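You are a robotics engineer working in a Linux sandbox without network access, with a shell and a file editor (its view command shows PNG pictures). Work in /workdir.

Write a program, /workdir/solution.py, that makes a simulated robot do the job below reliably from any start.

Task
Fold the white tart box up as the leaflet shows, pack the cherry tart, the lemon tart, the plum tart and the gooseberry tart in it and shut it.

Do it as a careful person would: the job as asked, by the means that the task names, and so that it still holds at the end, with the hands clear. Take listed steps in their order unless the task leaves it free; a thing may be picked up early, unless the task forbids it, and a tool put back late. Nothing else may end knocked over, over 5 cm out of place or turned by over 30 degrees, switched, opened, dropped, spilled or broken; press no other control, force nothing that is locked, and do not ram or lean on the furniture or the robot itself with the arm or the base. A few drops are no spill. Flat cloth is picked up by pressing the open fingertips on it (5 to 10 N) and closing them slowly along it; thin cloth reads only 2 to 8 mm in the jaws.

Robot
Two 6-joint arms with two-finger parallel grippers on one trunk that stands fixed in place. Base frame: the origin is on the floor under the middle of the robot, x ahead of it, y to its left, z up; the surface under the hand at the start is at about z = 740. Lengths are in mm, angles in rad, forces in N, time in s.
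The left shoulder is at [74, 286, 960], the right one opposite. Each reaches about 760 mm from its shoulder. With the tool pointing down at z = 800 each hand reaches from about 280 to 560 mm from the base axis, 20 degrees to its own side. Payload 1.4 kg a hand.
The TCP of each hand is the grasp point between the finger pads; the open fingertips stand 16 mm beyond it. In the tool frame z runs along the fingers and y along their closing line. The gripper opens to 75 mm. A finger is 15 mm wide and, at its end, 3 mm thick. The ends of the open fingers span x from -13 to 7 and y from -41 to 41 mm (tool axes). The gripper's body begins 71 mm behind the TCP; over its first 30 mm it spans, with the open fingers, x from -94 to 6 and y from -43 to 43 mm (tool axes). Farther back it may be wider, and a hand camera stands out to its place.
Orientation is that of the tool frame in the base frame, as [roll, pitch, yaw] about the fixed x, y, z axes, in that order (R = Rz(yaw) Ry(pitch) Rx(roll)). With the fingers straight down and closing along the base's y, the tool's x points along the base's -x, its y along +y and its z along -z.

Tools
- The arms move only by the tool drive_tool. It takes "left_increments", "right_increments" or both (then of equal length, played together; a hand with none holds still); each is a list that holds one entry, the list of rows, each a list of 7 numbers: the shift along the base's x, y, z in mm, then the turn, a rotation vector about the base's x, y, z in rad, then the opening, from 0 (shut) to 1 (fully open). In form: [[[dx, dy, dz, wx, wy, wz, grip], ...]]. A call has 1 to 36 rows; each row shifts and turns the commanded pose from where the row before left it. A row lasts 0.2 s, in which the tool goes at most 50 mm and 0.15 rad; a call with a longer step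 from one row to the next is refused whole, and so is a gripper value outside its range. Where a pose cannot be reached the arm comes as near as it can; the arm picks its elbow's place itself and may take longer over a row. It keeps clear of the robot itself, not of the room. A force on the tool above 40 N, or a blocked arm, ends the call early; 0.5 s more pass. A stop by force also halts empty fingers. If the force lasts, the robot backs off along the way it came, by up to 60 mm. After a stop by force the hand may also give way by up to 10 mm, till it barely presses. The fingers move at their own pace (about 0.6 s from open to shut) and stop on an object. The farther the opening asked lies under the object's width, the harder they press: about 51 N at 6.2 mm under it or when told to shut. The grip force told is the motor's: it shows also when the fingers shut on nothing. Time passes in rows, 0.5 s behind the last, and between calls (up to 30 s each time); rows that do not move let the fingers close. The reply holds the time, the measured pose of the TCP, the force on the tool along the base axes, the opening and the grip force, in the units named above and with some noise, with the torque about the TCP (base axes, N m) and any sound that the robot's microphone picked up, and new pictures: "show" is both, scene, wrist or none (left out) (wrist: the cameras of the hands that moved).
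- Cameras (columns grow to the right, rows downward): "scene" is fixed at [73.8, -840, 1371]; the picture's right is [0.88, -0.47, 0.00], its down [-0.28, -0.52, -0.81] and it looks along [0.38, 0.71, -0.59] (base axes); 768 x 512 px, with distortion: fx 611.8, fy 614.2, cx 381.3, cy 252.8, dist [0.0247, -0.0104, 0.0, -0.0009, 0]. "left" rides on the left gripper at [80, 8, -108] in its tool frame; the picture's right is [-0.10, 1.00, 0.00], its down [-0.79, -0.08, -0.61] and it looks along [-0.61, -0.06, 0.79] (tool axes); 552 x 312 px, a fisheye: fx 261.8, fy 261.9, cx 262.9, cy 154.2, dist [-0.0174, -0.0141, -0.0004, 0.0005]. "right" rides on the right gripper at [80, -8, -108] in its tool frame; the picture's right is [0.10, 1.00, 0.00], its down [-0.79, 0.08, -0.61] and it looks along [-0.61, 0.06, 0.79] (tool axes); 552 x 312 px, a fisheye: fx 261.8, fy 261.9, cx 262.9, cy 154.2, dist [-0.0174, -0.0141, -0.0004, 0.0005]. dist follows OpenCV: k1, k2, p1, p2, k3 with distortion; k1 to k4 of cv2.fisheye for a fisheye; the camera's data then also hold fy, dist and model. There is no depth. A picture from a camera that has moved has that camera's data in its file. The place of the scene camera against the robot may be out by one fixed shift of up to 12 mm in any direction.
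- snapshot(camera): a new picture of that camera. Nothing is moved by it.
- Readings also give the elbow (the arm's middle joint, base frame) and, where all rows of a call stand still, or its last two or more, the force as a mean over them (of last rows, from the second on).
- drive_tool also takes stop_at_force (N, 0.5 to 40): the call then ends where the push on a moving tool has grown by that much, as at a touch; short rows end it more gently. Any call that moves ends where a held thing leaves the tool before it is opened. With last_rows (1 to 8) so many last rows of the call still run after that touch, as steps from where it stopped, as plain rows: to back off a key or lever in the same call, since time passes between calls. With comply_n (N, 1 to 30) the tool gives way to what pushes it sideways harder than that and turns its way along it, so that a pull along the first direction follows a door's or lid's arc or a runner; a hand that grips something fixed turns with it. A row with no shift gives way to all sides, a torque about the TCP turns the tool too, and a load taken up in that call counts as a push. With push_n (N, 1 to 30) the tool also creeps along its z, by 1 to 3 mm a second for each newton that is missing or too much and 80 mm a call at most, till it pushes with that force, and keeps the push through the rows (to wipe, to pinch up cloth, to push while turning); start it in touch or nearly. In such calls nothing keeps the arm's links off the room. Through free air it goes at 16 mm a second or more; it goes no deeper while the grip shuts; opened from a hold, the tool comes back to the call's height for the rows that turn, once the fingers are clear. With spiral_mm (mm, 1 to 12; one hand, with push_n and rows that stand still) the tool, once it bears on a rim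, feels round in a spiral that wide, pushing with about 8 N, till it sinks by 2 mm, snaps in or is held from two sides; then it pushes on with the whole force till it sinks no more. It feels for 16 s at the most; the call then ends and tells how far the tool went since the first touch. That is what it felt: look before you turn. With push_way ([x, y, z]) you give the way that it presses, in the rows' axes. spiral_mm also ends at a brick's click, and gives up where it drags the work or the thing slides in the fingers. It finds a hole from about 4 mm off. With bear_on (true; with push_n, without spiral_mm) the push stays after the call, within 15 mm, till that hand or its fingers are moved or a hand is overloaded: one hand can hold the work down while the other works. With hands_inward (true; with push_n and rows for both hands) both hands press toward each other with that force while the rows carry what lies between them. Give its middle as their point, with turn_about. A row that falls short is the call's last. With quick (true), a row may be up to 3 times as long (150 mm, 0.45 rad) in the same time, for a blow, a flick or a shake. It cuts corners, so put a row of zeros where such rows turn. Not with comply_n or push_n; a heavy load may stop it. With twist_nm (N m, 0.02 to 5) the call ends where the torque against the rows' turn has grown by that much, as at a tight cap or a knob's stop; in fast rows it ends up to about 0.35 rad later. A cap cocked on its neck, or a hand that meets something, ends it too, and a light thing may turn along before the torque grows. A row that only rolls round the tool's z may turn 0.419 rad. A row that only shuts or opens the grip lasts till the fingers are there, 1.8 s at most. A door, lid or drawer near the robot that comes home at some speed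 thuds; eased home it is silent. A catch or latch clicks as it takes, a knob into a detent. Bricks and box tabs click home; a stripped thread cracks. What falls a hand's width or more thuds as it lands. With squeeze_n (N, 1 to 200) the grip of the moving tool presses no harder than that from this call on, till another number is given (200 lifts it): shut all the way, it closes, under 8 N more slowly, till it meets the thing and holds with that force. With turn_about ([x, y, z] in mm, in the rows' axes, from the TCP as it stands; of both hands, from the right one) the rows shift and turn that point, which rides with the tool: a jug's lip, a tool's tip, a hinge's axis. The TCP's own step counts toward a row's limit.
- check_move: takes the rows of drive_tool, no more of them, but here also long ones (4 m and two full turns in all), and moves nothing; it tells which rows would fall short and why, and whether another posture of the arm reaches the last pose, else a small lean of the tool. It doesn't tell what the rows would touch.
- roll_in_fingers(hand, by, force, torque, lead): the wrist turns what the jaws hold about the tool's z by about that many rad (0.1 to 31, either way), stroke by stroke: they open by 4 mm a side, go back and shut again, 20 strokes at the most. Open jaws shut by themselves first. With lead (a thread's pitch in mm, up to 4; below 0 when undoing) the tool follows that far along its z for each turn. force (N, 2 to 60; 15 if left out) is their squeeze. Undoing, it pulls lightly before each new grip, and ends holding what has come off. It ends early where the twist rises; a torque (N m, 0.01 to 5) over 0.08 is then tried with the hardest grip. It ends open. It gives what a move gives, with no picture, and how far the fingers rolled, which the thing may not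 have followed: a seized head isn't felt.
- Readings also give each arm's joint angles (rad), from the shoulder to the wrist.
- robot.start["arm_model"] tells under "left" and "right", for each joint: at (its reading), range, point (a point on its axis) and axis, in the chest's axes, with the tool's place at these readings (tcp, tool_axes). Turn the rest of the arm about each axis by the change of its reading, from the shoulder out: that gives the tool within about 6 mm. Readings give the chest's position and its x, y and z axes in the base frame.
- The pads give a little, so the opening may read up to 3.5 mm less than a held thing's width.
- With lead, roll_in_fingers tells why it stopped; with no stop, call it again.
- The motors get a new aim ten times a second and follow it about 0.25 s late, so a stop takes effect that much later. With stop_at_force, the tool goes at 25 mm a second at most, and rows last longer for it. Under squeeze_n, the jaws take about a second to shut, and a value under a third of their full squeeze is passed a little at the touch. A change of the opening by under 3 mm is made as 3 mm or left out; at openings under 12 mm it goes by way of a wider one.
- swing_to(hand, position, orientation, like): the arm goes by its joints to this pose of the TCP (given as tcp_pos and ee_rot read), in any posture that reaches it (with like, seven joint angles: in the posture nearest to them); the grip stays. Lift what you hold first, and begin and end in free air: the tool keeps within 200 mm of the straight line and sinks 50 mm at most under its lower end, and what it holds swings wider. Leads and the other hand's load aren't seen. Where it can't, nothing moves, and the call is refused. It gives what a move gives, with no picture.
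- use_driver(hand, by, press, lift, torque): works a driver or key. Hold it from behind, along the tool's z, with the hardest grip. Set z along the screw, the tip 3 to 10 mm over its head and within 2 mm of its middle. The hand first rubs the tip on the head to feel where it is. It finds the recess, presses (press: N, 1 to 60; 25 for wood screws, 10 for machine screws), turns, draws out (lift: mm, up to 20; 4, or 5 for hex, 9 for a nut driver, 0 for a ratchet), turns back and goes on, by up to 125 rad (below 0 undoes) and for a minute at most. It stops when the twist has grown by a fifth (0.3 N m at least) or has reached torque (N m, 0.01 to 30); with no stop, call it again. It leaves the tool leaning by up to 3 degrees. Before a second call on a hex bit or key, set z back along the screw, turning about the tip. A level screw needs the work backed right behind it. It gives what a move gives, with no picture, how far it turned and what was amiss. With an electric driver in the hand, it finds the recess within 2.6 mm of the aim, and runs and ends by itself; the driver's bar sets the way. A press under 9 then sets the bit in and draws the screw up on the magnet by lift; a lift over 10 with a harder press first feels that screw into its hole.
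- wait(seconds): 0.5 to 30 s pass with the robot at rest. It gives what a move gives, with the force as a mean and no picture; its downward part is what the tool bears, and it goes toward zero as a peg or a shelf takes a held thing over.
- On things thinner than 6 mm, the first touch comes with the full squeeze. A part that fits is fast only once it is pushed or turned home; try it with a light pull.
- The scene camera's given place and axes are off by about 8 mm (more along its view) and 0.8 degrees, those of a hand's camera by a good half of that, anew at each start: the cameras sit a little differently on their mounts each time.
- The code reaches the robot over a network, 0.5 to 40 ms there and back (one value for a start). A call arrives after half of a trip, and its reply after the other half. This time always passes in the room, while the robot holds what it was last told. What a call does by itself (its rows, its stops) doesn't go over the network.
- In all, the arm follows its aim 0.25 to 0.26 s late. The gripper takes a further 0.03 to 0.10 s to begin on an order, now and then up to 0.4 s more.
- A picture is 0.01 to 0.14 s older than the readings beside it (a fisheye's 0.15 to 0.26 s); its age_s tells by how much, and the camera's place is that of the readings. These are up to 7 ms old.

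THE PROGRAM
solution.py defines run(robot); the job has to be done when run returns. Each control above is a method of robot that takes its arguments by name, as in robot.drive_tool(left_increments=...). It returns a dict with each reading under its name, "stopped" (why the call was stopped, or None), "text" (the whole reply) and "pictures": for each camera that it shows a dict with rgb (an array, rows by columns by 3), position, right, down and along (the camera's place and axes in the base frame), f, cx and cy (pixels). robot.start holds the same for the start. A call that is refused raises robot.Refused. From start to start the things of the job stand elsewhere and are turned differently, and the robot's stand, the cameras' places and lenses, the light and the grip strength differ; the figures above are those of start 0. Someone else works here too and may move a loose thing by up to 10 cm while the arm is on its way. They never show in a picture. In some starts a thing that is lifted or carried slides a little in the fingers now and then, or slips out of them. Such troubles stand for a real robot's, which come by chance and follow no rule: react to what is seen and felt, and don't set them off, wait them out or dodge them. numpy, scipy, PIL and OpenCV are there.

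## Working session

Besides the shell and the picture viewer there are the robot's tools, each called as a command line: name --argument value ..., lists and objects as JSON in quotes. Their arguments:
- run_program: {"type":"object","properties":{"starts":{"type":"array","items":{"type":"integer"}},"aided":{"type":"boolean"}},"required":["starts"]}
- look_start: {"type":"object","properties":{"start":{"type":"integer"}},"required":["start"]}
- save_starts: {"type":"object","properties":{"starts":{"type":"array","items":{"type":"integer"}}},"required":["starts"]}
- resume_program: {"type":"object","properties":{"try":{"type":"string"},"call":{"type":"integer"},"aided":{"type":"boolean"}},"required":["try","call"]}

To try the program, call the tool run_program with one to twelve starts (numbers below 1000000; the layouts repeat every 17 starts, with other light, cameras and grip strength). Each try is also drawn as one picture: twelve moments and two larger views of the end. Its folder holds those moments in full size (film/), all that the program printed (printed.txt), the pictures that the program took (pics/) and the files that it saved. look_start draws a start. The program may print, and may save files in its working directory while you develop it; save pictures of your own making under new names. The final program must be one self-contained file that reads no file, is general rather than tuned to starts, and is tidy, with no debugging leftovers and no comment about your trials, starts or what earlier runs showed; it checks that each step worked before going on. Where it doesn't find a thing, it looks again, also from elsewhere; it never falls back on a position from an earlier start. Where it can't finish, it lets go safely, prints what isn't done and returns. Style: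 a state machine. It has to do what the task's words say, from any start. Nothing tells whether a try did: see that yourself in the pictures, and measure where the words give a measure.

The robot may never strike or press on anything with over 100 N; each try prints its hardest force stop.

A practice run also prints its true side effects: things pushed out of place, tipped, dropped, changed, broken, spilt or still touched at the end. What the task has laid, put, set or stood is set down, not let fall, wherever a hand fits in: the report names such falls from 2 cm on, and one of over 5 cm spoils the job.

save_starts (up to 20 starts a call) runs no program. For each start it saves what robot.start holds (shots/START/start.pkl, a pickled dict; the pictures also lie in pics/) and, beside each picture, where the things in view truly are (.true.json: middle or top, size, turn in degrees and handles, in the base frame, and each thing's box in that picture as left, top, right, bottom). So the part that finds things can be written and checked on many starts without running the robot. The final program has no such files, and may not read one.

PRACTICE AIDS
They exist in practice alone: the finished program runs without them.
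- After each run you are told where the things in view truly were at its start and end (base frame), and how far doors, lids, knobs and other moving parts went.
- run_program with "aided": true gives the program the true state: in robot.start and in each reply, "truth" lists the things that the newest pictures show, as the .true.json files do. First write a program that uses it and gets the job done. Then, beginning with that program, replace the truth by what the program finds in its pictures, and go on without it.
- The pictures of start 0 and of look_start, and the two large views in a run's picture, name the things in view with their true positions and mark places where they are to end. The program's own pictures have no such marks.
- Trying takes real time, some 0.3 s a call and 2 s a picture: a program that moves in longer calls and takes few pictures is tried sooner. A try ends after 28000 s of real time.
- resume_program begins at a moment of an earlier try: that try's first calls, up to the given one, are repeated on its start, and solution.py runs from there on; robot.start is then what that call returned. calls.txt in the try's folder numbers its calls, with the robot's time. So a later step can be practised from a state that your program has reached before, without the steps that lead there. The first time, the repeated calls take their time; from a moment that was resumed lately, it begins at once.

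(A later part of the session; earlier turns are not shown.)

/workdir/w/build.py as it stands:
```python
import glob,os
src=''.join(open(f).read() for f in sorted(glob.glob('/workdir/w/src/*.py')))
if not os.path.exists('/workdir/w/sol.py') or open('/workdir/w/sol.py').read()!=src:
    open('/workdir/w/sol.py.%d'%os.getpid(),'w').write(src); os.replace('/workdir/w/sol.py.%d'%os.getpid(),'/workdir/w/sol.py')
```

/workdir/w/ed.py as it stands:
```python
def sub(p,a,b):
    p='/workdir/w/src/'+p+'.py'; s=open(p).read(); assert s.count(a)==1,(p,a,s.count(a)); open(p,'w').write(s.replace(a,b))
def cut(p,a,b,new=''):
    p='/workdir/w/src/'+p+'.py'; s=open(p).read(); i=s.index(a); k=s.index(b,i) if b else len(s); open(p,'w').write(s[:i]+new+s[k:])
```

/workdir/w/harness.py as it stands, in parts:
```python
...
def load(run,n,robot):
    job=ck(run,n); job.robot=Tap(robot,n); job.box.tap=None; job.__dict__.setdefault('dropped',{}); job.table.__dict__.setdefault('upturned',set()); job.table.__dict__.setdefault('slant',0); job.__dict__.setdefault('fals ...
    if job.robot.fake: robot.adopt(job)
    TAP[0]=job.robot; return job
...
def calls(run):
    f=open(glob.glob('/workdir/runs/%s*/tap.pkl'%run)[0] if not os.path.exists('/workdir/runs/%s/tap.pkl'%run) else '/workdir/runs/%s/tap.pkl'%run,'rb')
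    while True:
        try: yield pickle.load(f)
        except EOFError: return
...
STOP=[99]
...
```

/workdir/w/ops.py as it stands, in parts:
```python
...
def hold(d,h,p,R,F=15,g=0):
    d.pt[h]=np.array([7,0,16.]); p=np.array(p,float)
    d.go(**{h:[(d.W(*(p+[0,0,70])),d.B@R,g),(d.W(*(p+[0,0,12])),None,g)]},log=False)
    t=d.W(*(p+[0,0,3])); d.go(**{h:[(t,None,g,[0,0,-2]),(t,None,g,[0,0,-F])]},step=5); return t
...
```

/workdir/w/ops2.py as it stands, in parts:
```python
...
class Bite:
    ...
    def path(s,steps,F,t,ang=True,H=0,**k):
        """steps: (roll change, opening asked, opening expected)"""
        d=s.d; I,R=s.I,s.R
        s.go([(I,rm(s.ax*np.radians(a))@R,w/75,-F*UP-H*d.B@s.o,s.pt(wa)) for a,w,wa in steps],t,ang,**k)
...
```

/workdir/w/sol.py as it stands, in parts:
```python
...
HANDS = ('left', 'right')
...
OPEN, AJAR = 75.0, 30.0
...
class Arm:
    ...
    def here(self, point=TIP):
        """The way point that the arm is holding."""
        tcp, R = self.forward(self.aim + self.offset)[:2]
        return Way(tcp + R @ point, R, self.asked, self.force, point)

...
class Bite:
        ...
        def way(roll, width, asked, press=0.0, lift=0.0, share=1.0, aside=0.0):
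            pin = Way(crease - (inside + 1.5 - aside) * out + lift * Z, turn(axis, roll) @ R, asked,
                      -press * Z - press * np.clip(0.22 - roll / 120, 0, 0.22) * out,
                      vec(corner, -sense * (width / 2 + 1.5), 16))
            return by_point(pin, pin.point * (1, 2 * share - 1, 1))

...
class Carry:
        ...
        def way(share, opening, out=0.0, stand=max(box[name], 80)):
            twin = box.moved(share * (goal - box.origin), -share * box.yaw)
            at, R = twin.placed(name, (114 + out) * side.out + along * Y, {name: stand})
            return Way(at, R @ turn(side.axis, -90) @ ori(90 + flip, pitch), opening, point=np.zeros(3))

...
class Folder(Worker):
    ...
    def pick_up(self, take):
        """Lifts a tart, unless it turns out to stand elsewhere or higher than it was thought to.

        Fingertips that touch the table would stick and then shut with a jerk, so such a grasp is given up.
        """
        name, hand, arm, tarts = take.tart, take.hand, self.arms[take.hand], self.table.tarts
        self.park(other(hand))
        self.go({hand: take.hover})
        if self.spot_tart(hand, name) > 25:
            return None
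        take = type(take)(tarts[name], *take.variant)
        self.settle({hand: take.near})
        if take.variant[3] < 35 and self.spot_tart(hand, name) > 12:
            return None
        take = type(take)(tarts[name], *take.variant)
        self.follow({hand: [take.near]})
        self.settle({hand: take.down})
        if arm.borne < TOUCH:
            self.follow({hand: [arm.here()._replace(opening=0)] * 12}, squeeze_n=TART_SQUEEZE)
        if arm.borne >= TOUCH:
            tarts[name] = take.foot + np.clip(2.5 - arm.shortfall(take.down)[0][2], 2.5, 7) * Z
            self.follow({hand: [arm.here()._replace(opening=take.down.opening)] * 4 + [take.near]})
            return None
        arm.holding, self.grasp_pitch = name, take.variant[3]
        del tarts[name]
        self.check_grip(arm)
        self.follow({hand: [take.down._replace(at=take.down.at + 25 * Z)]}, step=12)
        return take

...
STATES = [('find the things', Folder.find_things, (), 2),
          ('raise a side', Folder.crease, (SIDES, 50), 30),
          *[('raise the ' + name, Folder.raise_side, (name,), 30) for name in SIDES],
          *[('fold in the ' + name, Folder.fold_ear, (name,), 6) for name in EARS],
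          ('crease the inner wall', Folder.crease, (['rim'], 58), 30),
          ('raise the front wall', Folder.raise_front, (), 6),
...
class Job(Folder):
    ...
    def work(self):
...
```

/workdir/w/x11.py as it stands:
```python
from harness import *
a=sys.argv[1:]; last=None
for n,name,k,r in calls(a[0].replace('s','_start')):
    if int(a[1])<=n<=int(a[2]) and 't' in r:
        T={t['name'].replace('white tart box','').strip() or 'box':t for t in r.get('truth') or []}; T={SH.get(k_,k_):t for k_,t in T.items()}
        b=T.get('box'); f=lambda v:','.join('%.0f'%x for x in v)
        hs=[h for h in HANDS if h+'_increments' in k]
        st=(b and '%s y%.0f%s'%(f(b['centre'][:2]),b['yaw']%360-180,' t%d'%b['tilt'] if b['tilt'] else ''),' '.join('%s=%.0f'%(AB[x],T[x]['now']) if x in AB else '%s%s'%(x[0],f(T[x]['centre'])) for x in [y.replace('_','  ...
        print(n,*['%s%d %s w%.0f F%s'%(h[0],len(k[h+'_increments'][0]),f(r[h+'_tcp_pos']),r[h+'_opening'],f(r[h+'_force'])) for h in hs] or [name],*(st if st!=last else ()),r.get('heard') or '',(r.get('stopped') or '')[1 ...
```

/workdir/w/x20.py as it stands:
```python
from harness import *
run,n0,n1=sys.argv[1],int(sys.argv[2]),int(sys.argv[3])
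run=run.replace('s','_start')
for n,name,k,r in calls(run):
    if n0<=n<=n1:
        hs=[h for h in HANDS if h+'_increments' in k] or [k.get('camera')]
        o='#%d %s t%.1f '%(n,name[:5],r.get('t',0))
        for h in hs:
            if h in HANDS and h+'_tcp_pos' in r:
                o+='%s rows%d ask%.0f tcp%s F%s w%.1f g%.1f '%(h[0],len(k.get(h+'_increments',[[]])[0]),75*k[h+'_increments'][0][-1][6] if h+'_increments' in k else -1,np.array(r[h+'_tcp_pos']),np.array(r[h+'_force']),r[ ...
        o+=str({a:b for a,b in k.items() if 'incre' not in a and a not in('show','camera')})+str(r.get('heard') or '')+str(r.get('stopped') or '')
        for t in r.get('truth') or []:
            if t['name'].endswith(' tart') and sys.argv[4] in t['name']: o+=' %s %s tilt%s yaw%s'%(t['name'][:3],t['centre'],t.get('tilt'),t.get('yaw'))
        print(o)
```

```bash
cd /workdir/w; export OMP_NUM_THREADS=1 OPENBLAS_NUM_THREADS=1; cat > x50.py <<'E'
from harness import *
import re
pat=sys.argv[1:]
runs=sorted(d for d in os.listdir('/workdir/runs') if any(d.startswith(p) for p in pat) and os.path.exists('/workdir/runs/%s/tap.pkl'%d))
tot=0
for run in runs:
    sq={'left':200,'right':200}; hold={}; T={}
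    for n,name,k,r in calls(run):
        for t in r.get('truth') or []:
            if t['name'].endswith(' tart'): T[t['name']]=t
        if name!='drive_tool': continue
        for h in HANDS:
            if h+'_increments' not in k: continue
            if 'squeeze_n' in k: sq[h]=k['squeeze_n']
            ask=k[h+'_increments'][0][-1][6]
            if sq[h]==3 and ask==0:
                tcp=np.array(r[h+'_tcp_pos']); t=min(T.values(),key=lambda t:np.linalg.norm(tcp-t['centre']))
                hold.setdefault(h,[]).append((n,r[h+'_opening'],r[h+'_grip_force'],np.array(t['centre'])-tcp,t.get('tilt'),bool(r.get('stopped')),tcp[2]))
            elif h in hold:
                H=hold.pop(h); tot+=1
                w=np.array([x[1] for x in H]); g=np.array([x[2] for x in H])
                flag = np.ptp(w[1:] if len(w)>1 else w)>1.5 or g.max()>5
                if flag:
                    print(run,h[0],'#%d-%d'%(H[0][0],H[-1][0]),'gmax %.1f'%g.max())
                    last=None
                    for x in H:
                        if last is None or abs(x[1]-last[1])>1 or x[5] or abs(x[2]-last[2])>2: print('     #%d w%.1f g%.1f d%s tilt%s z%.0f %s'%(x[0],x[1],x[2],x[3],x[4],x[6],'STOP'*x[5])); last=x
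                        if x[1]<30: break
print(tot,'holds')
E
python x50.py 098 103 111 112
```

```text
098_start10 r #626-639 gmax 5.1
     #626 w43.4 g4.6 d[-1.9 -0.4 -9.8] tilt0 z760 
098_start10 r #700-707 gmax 37.9
     #700 w43.6 g4.1 d[ 0.4  2.2 -9.9] tilt0 z760 
     #702 w18.8 g0.0 d[-14.6 -21.6 -38.9] tilt0 z789 STOP
098_start15 r #647-661 gmax 5.8
     #647 w42.0 g5.8 d[  0.8  -1.7 -15.2] tilt0 z766 
098_start16 r #111-123 gmax 6.1
     #111 w43.4 g6.1 d[  1.4  -0.3 -11.1] tilt0 z761 
098_start16 l #765-778 gmax 5.3
     #765 w43.7 g5.2 d[ 2.5  3.6 -6.8] tilt0 z757 
098_start16 r #838-854 gmax 5.6
     #838 w43.5 g4.4 d[  5.    2.5 -11.3] tilt0 z761 
098_start2 l #694-702 gmax 5.7
     #694 w43.9 g5.3 d[ 4.4  5.8 -9.9] tilt0 z760 
098_start21 r #65-79 gmax 5.1
     #65 w44.4 g4.1 d[ 4.7  1.9 -9.6] tilt0 z760 
098_start21 l #733-740 gmax 4.3
     #733 w44.4 g3.8 d[ 4.   6.  -5.2] tilt0 z755 
     #735 w14.3 g0.1 d[ 35.1  60.7 -32. ] tilt0 z782 STOP
098_start22 l #677-691 gmax 5.6
     #677 w43.5 g5.6 d[  7.6  -2.9 -12.3] tilt0 z762 
098_start24 r #745-759 gmax 5.9
     #745 w42.9 g5.8 d[-3.1  1.7 -6.9] tilt0 z757 
098_start24 r #786-793 gmax 21.5
     #786 w46.6 g2.1 d[-1.   3.9 -6.9] tilt1 z757 
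     #788 w16.5 g0.1 d[ 100.4  -95.6 -107.2] tilt180 z857 STOP
098_start28 r #732-746 gmax 8.5
     #732 w43.5 g5.7 d[ 3.3 -7.2 -8.5] tilt0 z758 
     #733 w36.8 g8.5 d[  3.2  -6.7 -10. ] tilt0 z784 
     #734 w38.0 g6.9 d[ -0.5  12.7 -10.8] tilt9 z860 
098_start29 r #65-72 gmax 44.3
     #65 w45.1 g2.7 d[ 3.6  0.8 -7.7] tilt0 z758 
     #67 w33.5 g0.0 d[-13.3  92.3 -38.1] tilt0 z788 STOP
     #68 w11.6 g0.1 d[-13.6  91.8 -38.2] tilt0 z788 
098_start45 l #752-766 gmax 5.8
     #752 w42.0 g5.6 d[  3.1   0.8 -10. ] tilt0 z760 
098_start45 r #787-794 gmax 1.9
     #787 w46.5 g1.9 d[ 3.7 -7.2 -8.8] tilt0 z759 
     #789 w18.0 g0.1 d[ 12.3 -80.2 -37. ] tilt0 z787 STOP
103_start103 l #633-647 gmax 5.7
     #633 w41.2 g4.8 d[ -0.9  -2.9 -12. ] tilt0 z762 
103_start103 l #749-758 gmax 13.5
     #749 w45.4 g13.5 d[ 2.7  0.7 -9.4] tilt0 z759 
     #750 w42.4 g4.7 d[  3.    0.5 -10.2] tilt0 z783 
103_start104 l #590-604 gmax 6.5
     #590 w43.2 g5.5 d[-0.9  2.8 -9.4] tilt0 z759 
103_start104 r #660-667 gmax 4.9
     #660 w47.6 g2.3 d[ 4.8 -1.3 -8.6] tilt0 z759 
     #662 w29.2 g0.0 d[  73.9   47.1 -109.8] tilt180 z860 STOP
103_start104 r #769-783 gmax 5.6
     #769 w43.4 g4.7 d[-3.3  0.7 -6.5] tilt180 z756 
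103_start104 r #828-835 gmax 15.9
     #828 w41.2 g15.9 d[  5.8  -6.2 -13.5] tilt179 z764 
     #829 w41.2 g5.8 d[  5.8  -5.9 -13.4] tilt178 z786 
103_start104 r #871-883 gmax 5.4
     #871 w43.6 g5.0 d[  4.3   1.  -12.4] tilt0 z762 
103_start105 l #919-931 gmax 8.3
     #919 w44.2 g8.3 d[  3.8   0.9 -12.3] tilt0 z762 
     #920 w43.7 g5.6 d[  3.4   2.4 -12.3] tilt0 z787 
103_start106 r #66-80 gmax 5.3
     #66 w43.3 g4.8 d[  3.9   0.8 -10.6] tilt0 z761 
103_start108 r #761-768 gmax 9.4
     #761 w47.6 g2.5 d[ 3.7 -8.7 -9.6] tilt0 z760 
     #763 w35.1 g0.0 d[-28.1 -46.2 -74.5] tilt0 z824 STOP
     #764 w10.9 g0.0 d[-28.  -45.7 -74.5] tilt0 z824 
103_start109 r #129-143 gmax 14.1
     #129 w45.4 g14.1 d[ 4.9  0.  -7.9] tilt0 z758 
     #130 w42.6 g5.6 d[ 4.2 -0.7 -9.3] tilt1 z783 
103_start109 l #749-763 gmax 5.4
     #749 w43.5 g4.4 d[ 2.4 -0.2 -7.1] tilt0 z757 
103_start110 l #603-610 gmax 26.8
     #603 w43.5 g5.0 d[  0.4   5.7 -18.8] tilt0 z769 
     #605 w34.2 g0.2 d[  9.5  16.6 -46.5] tilt0 z796 STOP
     #606 w11.0 g0.0 d[  9.7  16.3 -46.3] tilt0 z796 
103_start110 l #705-720 gmax 5.6
     #705 w43.2 g5.5 d[  1.9   9.1 -11.8] tilt0 z762 
103_start110 r #744-759 gmax 6.4
     #744 w46.2 g2.5 d[  1.1  -4.9 -10. ] tilt0 z760 
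     #746 w43.0 g4.9 d[ -5.8   8.5 -27.8] tilt3 z870 
103_start113 l #681-695 gmax 5.1
     #681 w44.8 g4.8 d[-0.9 -3.4 -7.7] tilt0 z758 
103_start113 r #733-746 gmax 39.5
     #733 w51.3 g2.4 d[ 3.5 -3.8 -5.1] tilt0 z755 
     #741 w39.9 g0.0 d[-10.4  18.4 -70.1] tilt0 z823 STOP
     #742 w16.0 g0.0 d[-10.1  17.3 -70.4] tilt0 z823 
111_start105 l #752-766 gmax 5.5
     #752 w43.9 g5.2 d[11.4 -2.  -9.2] tilt0 z759 
111_start108 r #789-798 gmax 6.5
     #789 w43.3 g5.8 d[  6.5  -3.1 -15. ] tilt0 z765 
111_start115 l #702-713 gmax 5.5
     #702 w43.2 g5.1 d[ 2.5 -3.5 -9.3] tilt0 z759 
111_start116 r #105-119 gmax 5.8
     #105 w43.2 g5.7 d[ 4.8 -0.5 -8. ] tilt0 z758 
111_start117 r #666-681 gmax 6.4
     #666 w46.4 g2.0 d[  0.    0.4 -11. ] tilt0 z761 
     #668 w41.3 g6.4 d[  3.5   2.  -15.6] tilt5 z867 
111_start118 r #110-124 gmax 5.7
     #110 w43.1 g5.6 d[  6.9  -1.  -11.9] tilt0 z762 
111_start118 r #683-697 gmax 5.3
     #683 w43.4 g4.9 d[  4.1   5.9 -11.9] tilt0 z762 
111_start118 r #757-770 gmax 5.2
     #757 w43.1 g4.8 d[  1.3   1.2 -12.1] tilt0 z762 
112_start116 r #114-128 gmax 5.1
     #114 w43.4 g5.0 d[  1.2   1.1 -11.3] tilt0 z761 
112_start120 l #698-705 gmax 39.5
     #698 w43.8 g4.6 d[ -0.2   1.3 -13.3] tilt0 z763 
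     #700 w17.7 g0.0 d[ -72.5   20.4 -111.5] tilt0 z862 STOP
112_start120 l #737-751 gmax 5.1
     #737 w43.8 g5.1 d[ 4.7  0.8 -8.8] tilt0 z759 
112_start123 l #713-720 gmax 7.6
     #713 w47.5 g2.5 d[  2.9   6.9 -10.4] tilt0 z760 
     #715 w20.1 g0.1 d[ 63.7 107.8 -38.3] tilt0 z788 STOP
112_start126 l #761-768 gmax 3.8
     #761 w46.5 g3.1 d[ 8.1  3.1 -6. ] tilt0 z756 
     #763 w34.2 g0.0 d[  5.5  38.5 -35.2] tilt0 z785 STOP
     #764 w11.4 g0.1 d[  5.7  37.4 -35.2] tilt0 z785 
112_start126 l #796-810 gmax 7.5
     #796 w47.6 g2.2 d[ 3.7 -0.2 -6.4] tilt0 z756 
     #798 w38.0 g6.2 d[  0.   -6.8 -19.3] tilt1 z877 
112_start127 r #708-723 gmax 5.9
     #708 w43.2 g5.3 d[ 0.1 -3.8 -7.9] tilt0 z758 
112_start131 r #937-951 gmax 5.8
     #937 w43.3 g5.1 d[ 4.3  0.6 -9.7] tilt0 z760 
257 holds
```

```bash
cd /workdir/w; cat src/a_arm.py; grep -n "class Grasp" -B12 -A110 src/d_plan.py; grep -n "^#[0-9]* t" /workdir/runs/112_start126/log.txt | tail -14
```

```text
"""Folds the white tart box, packs the four tarts in it and shuts it.

Lengths are in mm, forces in N, joint angles in rad; tool and fold angles are in degrees.
"""
import contextlib
import copy
import functools
import itertools
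from collections import Counter, namedtuple

import cv2
import numpy as np
from scipy.spatial.distance import cdist
from scipy.spatial.transform import Rotation

X, Y, Z = np.eye(3)
TABLE = 740.0
HANDS = ('left', 'right')


class Trouble(Exception):
    """The job cannot go on."""


class Upset(Exception):
    """Things are not as the step in hand took them to be."""


# ---------------------------------------------------------------- geometry

def vec(*v):
    return np.array(v, float)


def unit(v):
    return v / (np.linalg.norm(v, axis=-1, keepdims=True) + 1e-12)


def sin(deg):
    return np.sin(np.radians(deg))


def cos(deg):
    return np.cos(np.radians(deg))


def rot(w):
    return cv2.Rodrigues(np.array(w, float))[0]


def turn(axis, deg):
    return rot(axis * np.radians(deg))


def rotvec(R):
    return Rotation.from_matrix(R).as_rotvec()


def ori(yaw=0, pitch=0, roll=0):
    """Tool axes: fingers down and camera toward -x at zero; pitch leans the hand to the camera's side."""
    return turn(Z, yaw) @ turn(X, roll) @ turn(Y, 180 - pitch)


def other(hand):
    return HANDS[hand == 'left']


# ---------------------------------------------------------------- the arms

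JOINTS = [0, 1, 3, 4, 5, 6]
SERVO = vec(80, 80, 80, 10, 10, 10) * 1000
FLEX = vec(0.05, 0.05, 0.12, 0.07, 0.07, 0.1) / SERVO
FRICTION = vec(3.5, 12, 7.5, 6.5, 7.5, 5.5) / 1000
LEVER = vec(1.5, 2, 1.5, 1, 1, 0.5)
SHOULDER, UPPER, FORE, WRIST, ELBOW_SET = 20.0, 264.0, 252.24, 74.0, 0.2402
WRIST_IN_TOOL = vec(-44.05, 0, -166.3)
OPEN, AJAR = 75.0, 30.0
TIP = vec(0, 0, 16)
PALM = vec(-94, 0, -62)

# Spheres that wrap a hand and forearm: link, centre, radius, and the way they ride with the fingers.
HULL = np.array(
    [(0, x, s * y, z, r, s * ride) for s in (-1, 1) for x, y, z, r, ride in (
        (-3, 2, 10, 7, 1), (-7, 6, -18, 11, 1), (-5, 14, -46, 12, 1), (-35, 8, -42, 12, 1),
        (-90, 25, -62, 7, -1), (2, 33, -76, 6, 1), (-50, 44, -86, 8, 0), (-92, 33, -82, 9, 0))]
    + [(0, -44, 0, -100, 28, 0), (0, -43, 0, -159, 32, 0), (0, 88, 0, -124, 15, 0), (0, 40, 0, -125, 9, 0),
       (1, 72, 0, 0, 32, 0), (1, 13, 0, 4, 31, 0), (2, 0, 8, 8, 48, 0), (2, 0, 70, 50, 31, 0),
       (3, 0, 9, -14, 49, 0), (3, 0, 0, -95, 32, 0), (3, 0, 0, -170, 30, 0)])
HULL_LINK, HULL_RADIUS = HULL[:, 0].astype(int), HULL[:, 4]

Way = namedtuple('Way', 'at R opening force point', defaults=(np.zeros(3), TIP))
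Way.__doc__ = 'The tool with axes R, its own spot `point` at `at`, exerting `force` there.'


class Arm:
    """One arm: its kinematics, what is known of its errors, and what it was last told."""

    def __init__(self, name, start):
        self.name = name
        self.side = 1 if name == 'left' else -1
        self.root = vec(60, 300 * self.side, 960)
        self.limits = np.array(start['arm_model'][name]['range'])[JOINTS]
        self.errors = np.zeros(18)
        self.holding = None
        self.read(start)
        self.let_go()

    def read(self, reply):
        self.q = np.array(reply[self.name + '_joint angles'])[JOINTS]
        self.tcp = np.array(reply[self.name + '_tcp_pos'])
        self.axes = Rotation.from_euler('xyz', reply[self.name + '_ee_rot']).as_matrix()
        self.opening, self.grip = reply[self.name + '_opening'], reply[self.name + '_grip_force']
        self.borne = reply[self.name + '_force'][2]

    def let_go(self):
        """Takes the present readings as the command, as the robot does after a stop."""
        self.command = self.tcp, self.axes
        self.aim = self.q.copy()
        self.lead = np.zeros(6)
        self.torque = np.zeros(6)
        self.force = np.zeros(3)
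        self.asked = min(self.opening, OPEN)

    @property
    def offset(self):
        return self.errors[:6] + self.errors[6:12]

    def true_joints(self):
        return self.q + self.offset - FLEX * self.torque

    def told(self, q, torque):
        """The joint angles to ask for, so that the joints stand at q under these torques."""
        return q - self.offset + (FLEX + 1 / SERVO) * torque

    def forward(self, q):
        """The TCP, the tool's axes, and a point on and the direction of each joint's axis."""
        s = self.side
        out = vec(np.cos(q[0]), -s * np.sin(q[0]), 0)
        across = vec(-out[1], out[0], 0)
        link = lambda a: np.sin(a) * out + np.cos(a) * Z
        shoulder = self.root + SHOULDER * out
        elbow = shoulder + UPPER * link(q[1])
        cuff = elbow + FORE * link(q[1] + q[2] - ELBOW_SET)
        lean = q[1] + q[2] + q[3]
        wrist = cuff + WRIST * link(lean)
        n = link(lean + np.pi / 2)
        z = np.sin(q[4]) * link(lean) - s * np.cos(q[4]) * across
        m = np.cos(q[4]) * s * link(lean) + np.sin(q[4]) * across
        c6, s6 = np.cos(q[5]), s * np.sin(q[5])
        R = np.array([c6 * n - s6 * m, s6 * n + c6 * m, z]).T
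        return (wrist - R @ WRIST_IN_TOOL, R, np.array([self.root, shoulder, elbow, cuff, wrist, wrist]),
                np.array([-s * Z, across, across, across, -s * n, -s * z]))

    def inverse(self, tcp, R):
        """The joint angles for a pose, and the reach that is left over."""
        s = self.side
        w = tcp + R @ WRIST_IN_TOOL - self.root
        a = np.arctan2(w[1], w[0])
        out, across, z = vec(np.cos(a), np.sin(a), 0), vec(-np.sin(a), np.cos(a), 0), R[:, 2]
        lean = np.arctan2(z @ out, z[2]) % (2 * np.pi)
        n = np.cos(lean) * out - np.sin(lean) * Z
        r, h = w @ out - SHOULDER - WRIST * np.sin(lean), w[2] - WRIST * np.cos(lean)
        d = np.hypot(r, h)
        bend = np.arccos(np.clip((d * d - UPPER ** 2 - FORE ** 2) / (2 * UPPER * FORE), -1, 1))
        up = np.arctan2(r, h) - np.arctan2(FORE * np.sin(bend), UPPER + FORE * np.cos(bend))
        q = vec(-s * a, up, bend + ELBOW_SET, lean - up - bend - ELBOW_SET,
                np.arccos(np.clip(-s * z @ across, -1, 1)), s * np.arctan2(n @ R[:, 1], n @ R[:, 0]))
        return q, UPPER + FORE - d

    def solve(self, way):
        """True joint angles and joint torques for a way point, and how far it is from being out of reach.

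        A nearly stretched arm follows its orders badly, and one that is told far beyond what it touches stops.
        """
        q, spare = self.inverse(way.at - way.R @ way.point, way.R)
        torque = np.zeros(6)
        if np.any(way.force):
            _, _, points, axes = self.forward(q)
            torque = np.cross(axes, way.at - points) @ way.force
        told = self.told(q, torque)
        low, high = np.minimum(told, q - self.offset + 0.03), np.maximum(told, q - self.offset - 0.03)
        room = min(*200 * (low - self.limits[:, 0]), *200 * (self.limits[:, 1] - high), 60 * (low[2] - ELBOW_SET - 0.2))
        return q, torque, min(room + min(spare, 0), 100 * (0.52 - np.linalg.norm(torque / SERVO * LEVER)))

    def links(self, q):
        """Origins and axes of the tool, the wrist, the cuff and the forearm."""
        tcp, R, points, axes = self.forward(q)
        pairs = ((self.side * axes[4], R[:, 2]), (axes[3], unit(points[4] - points[3])),
                 (axes[3], unit(points[3] - points[2])))
        return points[[0, 4, 3, 3]] + np.outer([1, 0, 0, 0], tcp - points[0]), \
            np.array([R] + [np.array([x, np.cross(z, x), z]).T for x, z in pairs])

    def hull(self, q, opening):
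        origins, frames = self.links(q)
        centres = HULL[:, 1:4] + np.outer(HULL[:, 5], Y) * opening / 2
        return origins[HULL_LINK] + np.einsum('nij,nj->ni', frames[HULL_LINK], centres)

    def here(self, point=TIP):
        """The way point that the arm is holding."""
        tcp, R = self.forward(self.aim + self.offset)[:2]
        return Way(tcp + R @ point, R, self.asked, self.force, point)

    def shortfall(self, way):
        """How far the tool is from a way point, and the further force that would take it there."""
        tcp, R, points, axes = self.forward(self.true_joints())
        miss = way.at - tcp - R @ way.point
        J = np.cross(axes, way.at - points)
        return miss, np.linalg.solve(J.T @ (J * (FLEX + 1 / SERVO)[:, None]), miss)

    def row(self, way):
        """The drive row that takes the arm on to a way point, with friction and give allowed for."""
        q, self.torque, _ = self.solve(way)
        aim = q - self.offset
        self.lead = np.clip(self.lead + 8 * (aim - self.aim), -FRICTION, FRICTION)
        self.aim, self.force, self.asked = aim, way.force, 0 if self.holding else way.opening
        tcp, R = self.forward(self.told(q, self.torque) + self.lead)[:2]
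        row = [*(tcp - self.command[0]), *rotvec(R @ self.command[1].T), np.clip(self.asked / OPEN, 0, 1)]
        self.command = tcp, R
        return np.array(row)

    def correct(self):
        """Makes up for what the joints fell short of their aim in free air; gives the miss at the fingertips."""
        miss = self.aim - self.q
        wrong = np.abs(miss) > 0.0015
        overshot = np.where(miss * self.lead < 0, 0.4 * miss.clip(-0.008, 0.008), 0)
        self.command = self.forward(self.aim + self.lead - (miss - overshot) * wrong)[:2]
        self.lead = np.where(wrong, np.sign(miss) * FRICTION, self.lead)
        (a, A), (b, B) = self.forward(self.aim)[:2], self.forward(self.q)[:2]
        return np.linalg.norm(a - b + (A - B) @ TIP)
442-    def ways(self):
443-        return [self.hover, self.work[-1]]
444-
445-
446-def lid_presses(box):
447-    yield [LidPress(box, 'left', yaw, pitch) for yaw in (0, -35) for pitch in (5, 20)]
448-
449-
450-GRIP, PAD = vec(-3, 0, 0), vec(-3, 0, 8)
451-SLOTS = [vec(u, v, CARD) for v in (-38, 26) for u in (33, -33)]
452-
453-
454:class Grasp:
455-    """The jaws stand on both sides of a tart's rim, to take it or to set it down."""
456-    touched = ()
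457-
458-    def __init__(self, foot, name, hand, yaw, pitch, opening, grip=GRIP):
459-        self.foot, self.tart, self.hand, self.variant = foot, name, hand, (name, hand, yaw, pitch, opening)
460-        R = ori(yaw, pitch)
461-        way = lambda up, back=0: Way(foot + (TART_HEIGHT + up) * Z - back * R[:, 2], R, opening, point=grip)
462-        boxed = opening < OPEN
463-        self.hover, self.near, self.down = way(50 + 20 * boxed, 50), way(36 + 32 * boxed), way(0)
464-
465-    def ways(self):
466-        return [self.hover, self.near, blend(self.near, self.down, 0.7), self.down]
467-
468-
469-class Flip(Grasp):
470-    """A tart that lies face down is turned onto its edge, from where it tips onto its base under the hand."""
471-
472-    def __init__(self, foot, name, hand, yaw, pitch, opening):
473-        super().__init__(foot, name, hand, yaw, pitch, opening, PAD + 6.5 * Z @ ori(yaw, pitch))
474-        way = lambda pitch, up: Way(foot + up * Z, ori(yaw, pitch), 66, point=PAD)
475-        self.tip, self.on_edge, self.leave = [way(pitch, 42), way(5, 42), way(54, 42)], way(54, 26), way(54, 80)
476-        self.landing = foot - 42 * turn(Z, yaw) @ X
477-
478-    def ways(self):
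479-        return super().ways() + self.tip + [self.on_edge, self.leave]
480-
481-
482-class Route:
483-    """A hand that holds a tart goes straight from corner to corner."""
484-    touched = ()
485-
486-    def __init__(self, hand, corners):
487-        self.hand, self.corners = hand, corners
488-        self.legs = [(a, b, between(a, b, 20, 0.15)) for a, b in itertools.pairwise(corners)]
489-        self.length = sum(count for _, _, count in self.legs)
490-
491-    def ways(self):
492-        return [blend(a, b, k / count)._replace(opening=OPEN) for a, b, count in self.legs for k in range(count + 1)]
493-
494-
495-def grasps(foot, name, arm, pitch, opening, headings=(0, -25, 25, -50, 50, -90, 90)):
496-    """Grasps whose heading is told from the line between the arm's root and the tart."""
497-    x, y, _ = foot - arm.root
498-    return [Grasp(foot, name, arm.name, np.degrees(np.arctan2(y, x)) + heading, pitch, opening) for heading in headings]
499-
500-
501-def boxed_grasps(box, foot, name, arm, pitch):
502-    return [Grasp(foot, name, arm.name, box.yaw + yaw + more, pitch, 64) for yaw in (45, -45, 135, -135)
503-            for more in (0, -15, 15)]
504-
505-
506-def flips(foot, name):
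507-    return [Flip(foot, name, hand, yaw, -35, OPEN) for hand in HANDS for yaw in range(-130, 131, 20)]
122:#560 t1265 fold the flap
124:#570 t1282 fold the flap
126:#580 t1299 fold the flap
128:#582 t1300 crease the back wall
133:#609 t1356 raise the lid
140:#636 t1429 pack the tarts
149:#671 t1482 pack the tarts
158:#711 t1549 pack the tarts
167:#748 t1609 pack the tarts
174:#771 t1644 find the tarts
178:#783 t1662 pack the tarts
187:#816 t1703 shut the lid
192:#862 t1773 shut the lid
196:#884 t1833 shut the lid
```

```bash
cd /workdir/w; export OMP_NUM_THREADS=1 OPENBLAS_NUM_THREADS=1; python - <<'E'
from ed import *
sub('a_arm',"OPEN, AJAR = 75.0, 30.0\n","OPEN, TART_GAP, AJAR = 75.0, 43.0, 30.0\n")
sub('a_arm',"way.force, 0 if self.holding else way.opening","way.force, TART_GAP if self.holding else way.opening")
sub('f_steps',"[arm.here()._replace(opening=0)] * 12","[arm.here()._replace(opening=TART_GAP)] * 12")
E
grep -n "TART_GAP" src/*.py
cat > /workdir/solution.py <<'E'
import sys; sys.path.insert(0,'/workdir/w')
from harness import *
def run(robot):
    j=load('112_start126',783,robot); STOP[0]=len(STATES)-1; j.work()
E
cat devrun.py
```

```text
src/a_arm.py:77:OPEN, TART_GAP, AJAR = 75.0, 43.0, 30.0
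src/a_arm.py:215:        self.aim, self.force, self.asked = aim, way.force, TART_GAP if self.holding else way.opening
src/f_steps.py:366:            self.follow({hand: [arm.here()._replace(opening=TART_GAP)] * 12}, squeeze_n=TART_SQUEEZE)
import sys; sys.path.insert(0,'/workdir/w')
from harness import *
def run(robot):
    j=fresh(robot); j.work(); finish(j)
```

resume_program --try "112_start126" --call 783 --aided true

```text
start 126: the program ran to its end; ended at 1764 s after 77 calls; force stops 1, the hardest at 40 N; side effects: none; picture: runs/113_start126/film.png
truly, at the start (base frame, mm): white tart box middle [479.0, 126.0, 741.0], turned -168.0 degrees; cherry tart middle [382.0, 394.0, 750.0], turned 69.0 degrees; white tart box inside top [479.0, 124.0, 743.0], turned -168.0 degrees; lemon tart middle [607.0, 351.0, 750.0], turned 92.0 degrees; plum tart middle [403.0, -309.0, 750.0], turned 112.0 degrees; gooseberry tart middle [490.0, -374.0, 750.0], turned 157.0 degrees; white tart box inner wall middle [445.0, 292.0, 741.0], turned to -0.0 degrees (shut 90.0, open 0.0); white tart box right front ear middle [352.0, 215.0, 741.0], turned to -0.0 degrees (shut 90.0, open 0.0); white tart box lid flap middle [543.0, -189.0, 741.0], turned to 0.0 degrees (shut 90.0, open 0.0); white tart box wall top middle [451.0, 264.0, 741.0], turned to -0.0 degrees (shut 90.0, open 0.0); white tart box front wall middle [457.0, 236.0, 741.0], turned to -0.0 degrees (shut 90.0, open 0.0); white tart box right lid wing middle [429.0, -112.0, 741.0], turned to 0.0 degrees (shut 90.0, open 0.0)
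truly, at the end (base frame, mm): white tart box middle [373.0, 2.0, 741.0], turned -177.0 degrees; cherry tart middle [408.0, -36.0, 753.0], turned -72.0 degrees; white tart box inside top [373.0, 0.0, 743.0], turned -177.0 degrees; lemon tart middle [404.0, 25.0, 753.0], turned 118.0 degrees; plum tart middle [348.0, -37.0, 753.0], turned 163.0 degrees; gooseberry tart middle [341.0, 22.0, 753.0], turned 125.0 degrees; white tart box lid flap middle [386.0, -212.0, 931.0], turned to 41.7 degrees (shut 90.0, open 0.0); white tart box right lid wing middle [304.0, -159.0, 857.0], turned to 85.0 degrees (shut 90.0, open 0.0); white tart box lid middle [383.0, -169.0, 843.0], turned to 12.1 degrees (shut 90.0, open 0.0); white tart box left lid wing middle [458.0, -150.0, 857.0], turned to 92.3 degrees (shut 90.0, open 0.0); white tart box back wall middle [379.0, -104.0, 759.0], turned to 43.1 degrees (shut 90.0, open 0.0); white tart box wall top middle [368.0, 85.0, 793.0], turned to 88.3 degrees (shut 90.0, open 0.0); white tart box right back ear middle [325.0, -84.0, 767.0], turned to 90.3 degrees (shut 90.0, open 0.0); white tart box front wall middle [368.0, 88.0, 767.0], turned to 89.4 degrees (shut 90.0, open 0.0); white tart box inner wall middle [369.0, 81.0, 768.0], turned to 90.9 degrees (shut 90.0, open 0.0); white tart box left back ear middle [431.0, -78.0, 767.0], turned to 90.6 degrees (shut 90.0, open 0.0)
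truly, parts that move: white tart box inner wall turns from 90 (shut) to 0 (open) degrees: -0 at the start, -0 to 130.8 on the way, 90.9 at the end; white tart box right front ear turns from 90 (shut) to 0 (open) degrees: -0 at the start, -0 to 152.3 on the way, 89.6 at the end; white tart box lid flap turns from 90 (shut) to 0 (open) degrees: 0 at the start, 0 to 116.1 on the way, 41.7 at the end; white tart box wall top turns from 90 (shut) to 0 (open) degrees: -0 at the start, -0.9 to 90 on the way, 88.3 at the end; white tart box front wall turns from 90 (shut) to 0 (open) degrees: -0 at the start, -1.2 to 91.2 on the way, 89.4 at the end; white tart box right lid wing turns from 90 (shut) to 0 (open) degrees: 0 at the start, 0 to 143 on the way, 85 at the end; white tart box right side turns from 90 (shut) to 0 (open) degrees: -0 at the start, -0 to 131.5 on the way, 89.1 at the end; white tart box lid turns from 90 (shut) to 0 (open) degrees: 0 at the start, -5.9 to 28 on the way, 12.1 at the end
Stopped: dev stop. Not done: shut the lid.
```

```bash
cd /workdir/w; export OMP_NUM_THREADS=1 OPENBLAS_NUM_THREADS=1; python x20.py 113s126 790 816 cherry 2>&1 | cut -c1-200; cat /workdir/runs/113_start126/log.txt | head -40
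```

```text
#790 drive t1668.9 l rows1 ask75 tcp[372.6 304.  796.5] F[ 1.2  0.  -1.3] w75.0 g0.2 {} che [374.0, 304.0, 750.0] tilt0 yaw41.0
#791 drive t1669.6 l rows1 ask75 tcp[366.6 303.3 792.4] F[-0.5 -0.5  1. ] w75.0 g0.1 {} che [374.0, 304.0, 750.0] tilt0 yaw41.0
#792 snaps t0.0 {} che [374.0, 304.0, 750.0] tilt0 yaw41.0
#793 drive t1670.4 l rows1 ask75 tcp[362.  303.2 791. ] F[ 0.3 -0.6 -0.3] w75.0 g0.1 {} che [374.0, 304.0, 750.0] tilt0 yaw41.0
#794 drive t1671.3 l rows2 ask75 tcp[364.1 302.9 755.4] F[-0.2  0.4  0.2] w75.0 g0.1 {} che [374.0, 304.0, 750.0] tilt0 yaw41.0
#795 drive t1672.2 l rows1 ask75 tcp[359.7 304.5 755.2] F[-0.8  0.1 -0.6] w75.0 g0.1 {} che [374.0, 304.0, 750.0] tilt0 yaw41.0
#796 drive t1672.9 l rows1 ask75 tcp[363.3 304.5 758.6] F[ 1.  -0.8 -1.2] w75.0 g0.1 {} che [374.0, 304.0, 750.0] tilt0 yaw41.0
#797 drive t1673.6 l rows1 ask75 tcp[363.2 305.1 757.8] F[0.7 0.  0.9] w75.0 g0.0 {} che [374.0, 304.0, 750.0] tilt0 yaw41.0
#798 drive t1677.9 l rows12 ask43 tcp[363.4 305.5 756.7] F[-0.2 -1.   0.6] w47.6 g2.1 {'squeeze_n': 3} che [374.0, 305.0, 750.0] tilt0 yaw41.0
#799 drive t1679.0 l rows3 ask43 tcp[365.8 305.3 783.7] F[ 0.4  0.  -1.5] w47.6 g2.9 {} che [376.0, 305.0, 777.0] tilt0 yaw41.0
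#800 drive t1682.6 l rows22 ask43 tcp[363.4 242.6 785.4] F[-0.7 -0.7 -0.3] w42.6 g0.0 {}stopped in row 7 (left hand): the held thing left the tool; the commanded pose is now the measured one che [361.
#801 drive t1684.1 l rows5 ask43 tcp[363.5 243.  785.4] F[-0.7  0.9 -0.3] w42.6 g0.0 {} che [361.0, 263.0, 750.0] tilt0 yaw-34.0
#802 drive t1685.6 l rows5 ask43 tcp[363.5 243.  785.4] F[ 0.2 -0.4 -0.2] w42.6 g0.2 {} che [361.0, 263.0, 750.0] tilt0 yaw-34.0
#803 drive t1687.1 l rows5 ask43 tcp[363.5 242.9 785.4] F[ 1.1 -0.8 -0.1] w42.6 g0.2 {} che [361.0, 263.0, 750.0] tilt0 yaw-34.0
#804 drive t1688.7 l rows5 ask43 tcp[363.5 242.9 785.4] F[-0.4 -0.4  0.5] w42.6 g0.1 {} che [361.0, 263.0, 750.0] tilt0 yaw-34.0
#805 drive t1690.2 l rows5 ask43 tcp[363.5 242.9 785.4] F[-0.7  0.4 -0.2] w42.6 g0.0 {} che [361.0, 263.0, 750.0] tilt0 yaw-34.0
#806 drive t1691.7 l rows4 ask75 tcp[363.5 242.8 785.4] F[ 0.3  0.4 -1. ] w74.6 g0.1 {} che [361.0, 263.0, 750.0] tilt0 yaw-34.0
#807 drive t1693.0 l rows4 ask75 tcp[363.5 242.7 785.4] F[ 0.2  0.4 -0.4] w74.6 g0.0 r rows4 ask75 tcp[ 293.1 -395.5  978. ] F[-0.1  0.8  0. ] w74.6 g0.0 {} che [361.0, 263.0, 750.0] tilt0 yaw-34.0
#808 drive t1694.1 l rows3 ask75 tcp[362.2 242.5 864.4] F[-0.8  0.1 -1.2] w74.6 g0.0 r rows3 ask75 tcp[ 293.1 -395.5  978. ] F[-0.4  0.9  0.6] w74.6 g0.1 {} che [361.0, 263.0, 750.0] tilt0 yaw-34.0
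#809 drive t1694.8 l rows1 ask75 tcp[361.8 242.6 864.5] F[-0.2 -0.4 -1.5] w74.6 g0.0 {} che [361.0, 263.0, 750.0] tilt0 yaw-34.0
#810 drive t1700.2 l rows24 ask75 tcp[381.6  38.  890.4] F[-1.7  1.2  0.4] w74.6 g0.1 {} che [361.0, 263.0, 750.0] tilt0 yaw-34.0
#811 drive t1701.1 l rows2 ask75 tcp[381.7  37.7 890.4] F[-1.   1.8  0.1] w74.6 g0.0 {'squeeze_n': 200} che [361.0, 263.0, 750.0] tilt0 yaw-34.0
#812 snaps t0.0 {} che [361.0, 263.0, 750.0] tilt0 yaw-34.0
#813 drive t1702.0 l rows1 ask75 tcp[381.7  37.7 890.4] F[-0.5  2.   0.5] w74.6 g0.1 r rows1 ask75 tcp[ 293.1 -395.5  978. ] F[-0.3  0.3 -0.4] w74.6 g0.0 {} che [361.0, 263.0, 750.0] tilt0 yaw-34.0
#814 drive t1705.7 l rows16 ask75 tcp[345.9 246.1 957.7] F[ 0.7 -0.6  0.2] w74.6 g0.1 r rows16 ask75 tcp[ 348.  -237.5 1055. ] F[-0.7  0.5 -0.3] w74.6 g0.0 {} che [361.0, 263.0, 750.0] tilt0 yaw-34.0
#815 drive t1706.7 l rows2 ask75 tcp[345.1 246.5 957.6] F[ 0.7 -0.1  0.4] w74.6 g0.0 r rows2 ask75 tcp[ 348.1 -237.4 1055. ] F[-0.5 -0.1 -1.5] w74.6 g0.0 {'squeeze_n': 200} che [361.0, 263.0, 750.0] t
#816 snaps t0.0 {} che [361.0, 263.0, 750.0] tilt0 yaw-34.0
#783 t1662 pack the tarts
    room 19 (cherry,left,0,18,75) (cherry,left,-43,18,64)
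    #787 spot_tart  c(381 302)d(+7 -2) L(408 21)d(+4 -4)in(32 23 z12) P(351 -40)d(+3 -3)in(-27 -36 z12) G(347 20)d(+6 -2)in(-31 23 z12)
    #792 spot_tart  c(376 302)d(+2 -2) L(408 21)d(+4 -4)in(32 23 z12) P(351 -40)d(+3 -3)in(-27 -36 z12) G(347 20)d(+6 -2)in(-31 23 z12)
    #800 >> stopped in row 7 (left hand): the held thing left the tool; the commanded pose is now the measured one 
    carry (10 305 49) (-0 150 49) (-0 150 116)
    UPSET in check_grip < set_down < move_tart < pack
#808 t1694 find the tarts
    #812 l q0.57 (373 0 y3) d(+3 -3 -0.9) fr=89/88 ri=88/82 in=91/101! ba=43/43 li=?/11 fl=?/45 NS=89/90 NFE=90/90 NBE=90/90 NW=?/87 FS=89/89 FFE=90/90 FBE=91/90 FW=?/92
    #812 count_packed  L(408 21)d(+4 -4)in(32 23 z12) P(351 -40)d(+3 -3)in(-27 -36 z12) G(345 20)d(+4 -2)in(-31 23 z12)
    #820 find_tarts  c(365 265)d(+4 +2) L(408 21)d(+4 -4)in(32 23 z12) P(351 -40)d(+3 -3)in(-27 -36 z12) G(345 20)d(+4 -2)in(-31 23 z12)
#820 t1713 pack the tarts
    room 19 (cherry,left,-7,18,75) (cherry,left,-43,18,64)
    #824 spot_tart  c(367 261)d(+6 -2) L(408 21)d(+4 -4)in(32 23 z12) P(351 -40)d(+3 -3)in(-27 -36 z12) G(345 20)d(+4 -2)in(-31 23 z12)
    #829 spot_tart  c(368 260)d(+6 -3) L(408 21)d(+4 -4)in(32 23 z12) P(351 -40)d(+3 -3)in(-27 -36 z12) G(345 20)d(+4 -2)in(-31 23 z12)
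    carry (1 263 49) (-0 150 49) (-0 150 116)
    #839 l q0.69 (373 0 y3) d(+3 -3 -0.9) ri=88/82 in=91/101!
    grip [-3.  0.  0.] w46.4
    #855 l q0.57 (373 0 y3) d(+4 -3 -0.9) ri=88/82 in=91/101!
    #855 count_packed  C(410 -40)d(+2 -4)in(33 -38 z12) L(408 21)d(+4 -4)in(32 23 z12) P(351 -39)d(+3 -2)in(-27 -36 z12) G(345 21)d(+4 -1)in(-31 23 z12)
```

```bash
cd /workdir/w; export OMP_NUM_THREADS=1 OPENBLAS_NUM_THREADS=1; grep -n "^class Bite" -B22 -A75 src/d_plan.py; python x11.py 112s116 446 452 | cut -c1-220;  python x11.py 112s126 320 326 | cut -c1-220; python x11.py 112s127 486 492 | cut -c1-220
```

```text
29-                if wanted > most and angle - roll < 50:
30-                    break
31-                stuck = wanted <= most
32-                roll = min(wanted, most)
33-            else:
34-                roll = min(most, max(roll, min(roll + 1.5, on_face)))
35-            width = edge @ vec(cos(roll), sin(roll))
36-        else:
37-            roll = min(roll + 1.5, most, on_face)
38-            width = inside * sin(angle) / sin(angle - roll)
39-            if inside * sin(roll) / sin(angle - roll) < 14 or edge @ vec(cos(roll), sin(roll)) < 4:
40-                break
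41-        steps.append((angle, roll, width + 1.5 * sin(min(angle, 90))))
42-    return steps
43-
44-
45-def reach_and_bend(box, name):
46-    """How far a panel reaches from its crease and how far it is bent; the rim counts with the inner wall."""
47-    names = ['rim', 'inner'] if name == 'rim' else [name]
48-    return sum(PANELS[n].length for n in names) - 3 * (name == 'rim'), sum(box[n] for n in names)
49-
50-
51:class Bite:
52-    """One hand across a crease: the inner finger pins the card down, the outer one turns the panel over."""
53-
54-    def __init__(self, box, name, hand, along, flip, pitch, most):
55-        self.name, self.hand, self.variant = name, hand, (hand, along, flip, pitch, most)
56-        panel, (length, start) = PANELS[name], reach_and_bend(box, name)
57-        self.touched = [p.name for p in FOLDS if panel.index in p.chain] + [n for n in PANELS if 'ear' in n and name == 'rim']
58-        start = np.clip(start, 0, 80)
59-        flat, self.attempt = start < 7, (name, hand, along, flip, pitch, start // 7)
60-        out, axis = box.R @ panel.out, box.R @ panel.axis
61-        crease = box.at(panel.hinge * np.abs(panel.out) + along * np.abs(panel.axis) + Z * CARD)
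62-        R = box.R @ ori(flip + 90 * abs(panel.out[0]), pitch)
63-        corner = 7 if pitch > 0 else -10
64-        if flat:
65-            R = turn(Z, 10 * np.sign(corner * np.cross(out, R[:, 0])[2])) @ R
66-        sense = np.sign(out @ R[:, 1])
67-        inside = min(OPEN - 4 - length * cos(start), length + 9)
68-        end = BEND_TO[name.split()[-1]]
69-        steps = fold_steps(length, inside, start, min(most, 24) if flat and name != 'rim' else most, end)
70-        self.reached = steps[-1][0]
71-        pinning, self.squeeze, lead = (25, 20, min(19, inside - 4)) if flat else (19, 10, 8) if start < 50 else (14, 14, 3)
72-
73-        def way(roll, width, asked, press=0.0, lift=0.0, share=1.0, aside=0.0):
74-            pin = Way(crease - (inside + 1.5 - aside) * out + lift * Z, turn(axis, roll) @ R, asked,
75-                      -press * Z - press * np.clip(0.22 - roll / 120, 0, 0.22) * out,
76-                      vec(corner, -sense * (width / 2 + 1.5), 16))
77-            return by_point(pin, pin.point * (1, 2 * share - 1, 1))
78-
79-        dip, aside = -4.0 if flat else -1.0, 10 * sin(start)
80-        self.hover = way(0, OPEN, OPEN, lift=max(45, length * sin(start) + 20), aside=aside)
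81-        self.near = way(dip, OPEN, OPEN, lift=11, aside=aside)
82-        self.land = [way(dip, OPEN, OPEN, lift=5), way(dip, OPEN, OPEN, 5, share=0.6),
83-                     way(dip, OPEN, OPEN, pinning, share=0.85)]
84-        asked, marks = OPEN, steps[:1]
85-        for step in steps:
86-            if abs(step[1] - marks[-1][1]) > 3.5 or marks[-1][2] - step[2] > 3.5 or step is steps[-1]:
87-                marks.append(step)
88-        self.work = [way(dip * part, steps[0][2], steps[0][2] - min(less, lead), pinning, share=0.85)
89-                     for part, less in (CATCH if flat else CATCH[:7:3])]
90-        for angle, roll, width in marks:
91-            wanted = width - np.interp(angle - roll, (25, 80), (lead, 1))
92-            if wanted < asked - 3:
93-                asked = wanted
94-            self.work.append(way(roll, width, asked, pinning))
95-        self.axis, self.out, self.crease, self.sense, self.corner = axis, out, crease, sense, corner
96-        if inside > length + 4 and end > 160:
97-            self.reached, grip = 180, inside - 29
98-            self.work += [way(12, grip + 1, grip, 12, share=0.6), way(6, grip, grip, 16, share=0.3),
99-                          way(2, grip, grip, 18, share=0.15), way(1, grip, grip, 18, share=0.15)]
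100-            marks = [(0, 17, 64), (0, 23, grip + 14), (0, 23, grip + 4), (0, 16, grip - 4), (0, 6, grip - 8)]
101-        else:
102-            marks = marks[::-3][::-1]
103-        self.leave = [way(roll, min(OPEN, width + 8), min(OPEN, width + 8), 12) for _, roll, width in marks[::-1]]
104-        self.leave += [way(0, OPEN, OPEN, 8), way(0, OPEN, OPEN, lift=5), way(0, OPEN, OPEN, lift=15, aside=aside),
105-                       way(0, OPEN, OPEN, lift=72, aside=aside)]
106-
107-    def ways(self):
108-        return [self.hover, self.near, self.land[-1]] + self.work[::-3] + self.leave[::2]
109-
110-
111-def bites(box, names):
112-    along = {'side': (0, -30, 30, -60, 60), 'wing': (-232, -208, -258), 'flap': (0, -40, 40), 'rim': (0, -10, 10)}
113-    pitches = lambda name: (-5, 5) if reach_and_bend(box, name)[1] < 7 else (-5, 5, -20, 20)
114-    for most in (38, 33, 29, 22):
115-        yield [Bite(box, name, *variant, most) for name in names
116-               for variant in itertools.product(HANDS, along[name.split()[-1]], (0, 180), pitches(name))]
117-
118-
119-class Hold:
120-    """Shut fingers press the carton down."""
121-    touched, panel = (), None
122-
123-    def __init__(self, box, hand, v, yaw, pitch, roll, force=12):
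124-        self.hand, self.variant = hand, (hand, v, yaw, pitch, roll, force)
125-        R = box.R @ turn(X, roll) @ ori(yaw, pitch)
126-        way = lambda lift, press=0: Way(box.at(0, v, CARD + lift), R, 0, -press * Z, vec(7 if pitch > 0 else -3, 0, 16))
446 r1 479,-190,767 w75 F-1,-1,0 366,1 y8   
447 r1 481,-188,768 w75 F0,0,1  
448 r1 478,-190,768 w75 F0,-0,1  
449 r10 469,-190,754 w75 F4,0,20 365,1 y8   
450 r13 454,-192,778 w50 F0,1,1 361,2 y6   row 13 (right hand): the force on the tool passed
451 r22 469,-189,822 w75 F-2,-0,-0 363,3 y6   
452 r1 470,-188,822 w75 F-1,0,1  
320 l2 349,167,767 w75 F-1,-0,0 369,5 y3   
321 l1 348,167,765 w75 F0,-0,0  
322 l1 346,169,766 w75 F-0,-0,-0  
323 l1 350,165,768 w75 F0,0,1  
324 l13 350,164,759 w75 F0,-1,4  row 8 (left hand): the force on the tool passed i
325 l5 348,168,829 w75 F0,0,-1  
326 l1 348,168,829 w75 F-0,0,-1  
486 r1 466,-236,805 w75 F0,0,-1 379,-9 y0   
487 r2 466,-236,771 w75 F0,0,-0  
488 r1 464,-237,769 w75 F-1,1,-0  
489 r10 453,-236,756 w75 F1,-0,21 379,-8 y-1   
490 r13 441,-237,764 w51 F0,0,-0 375,-5 y-3   row 13 (right hand): the force on the tool passed
491 r21 458,-238,827 w75 F0,0,-1 375,-4 y-3   
492 r1 458,-239,826 w75 F-0,-0,0  
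```

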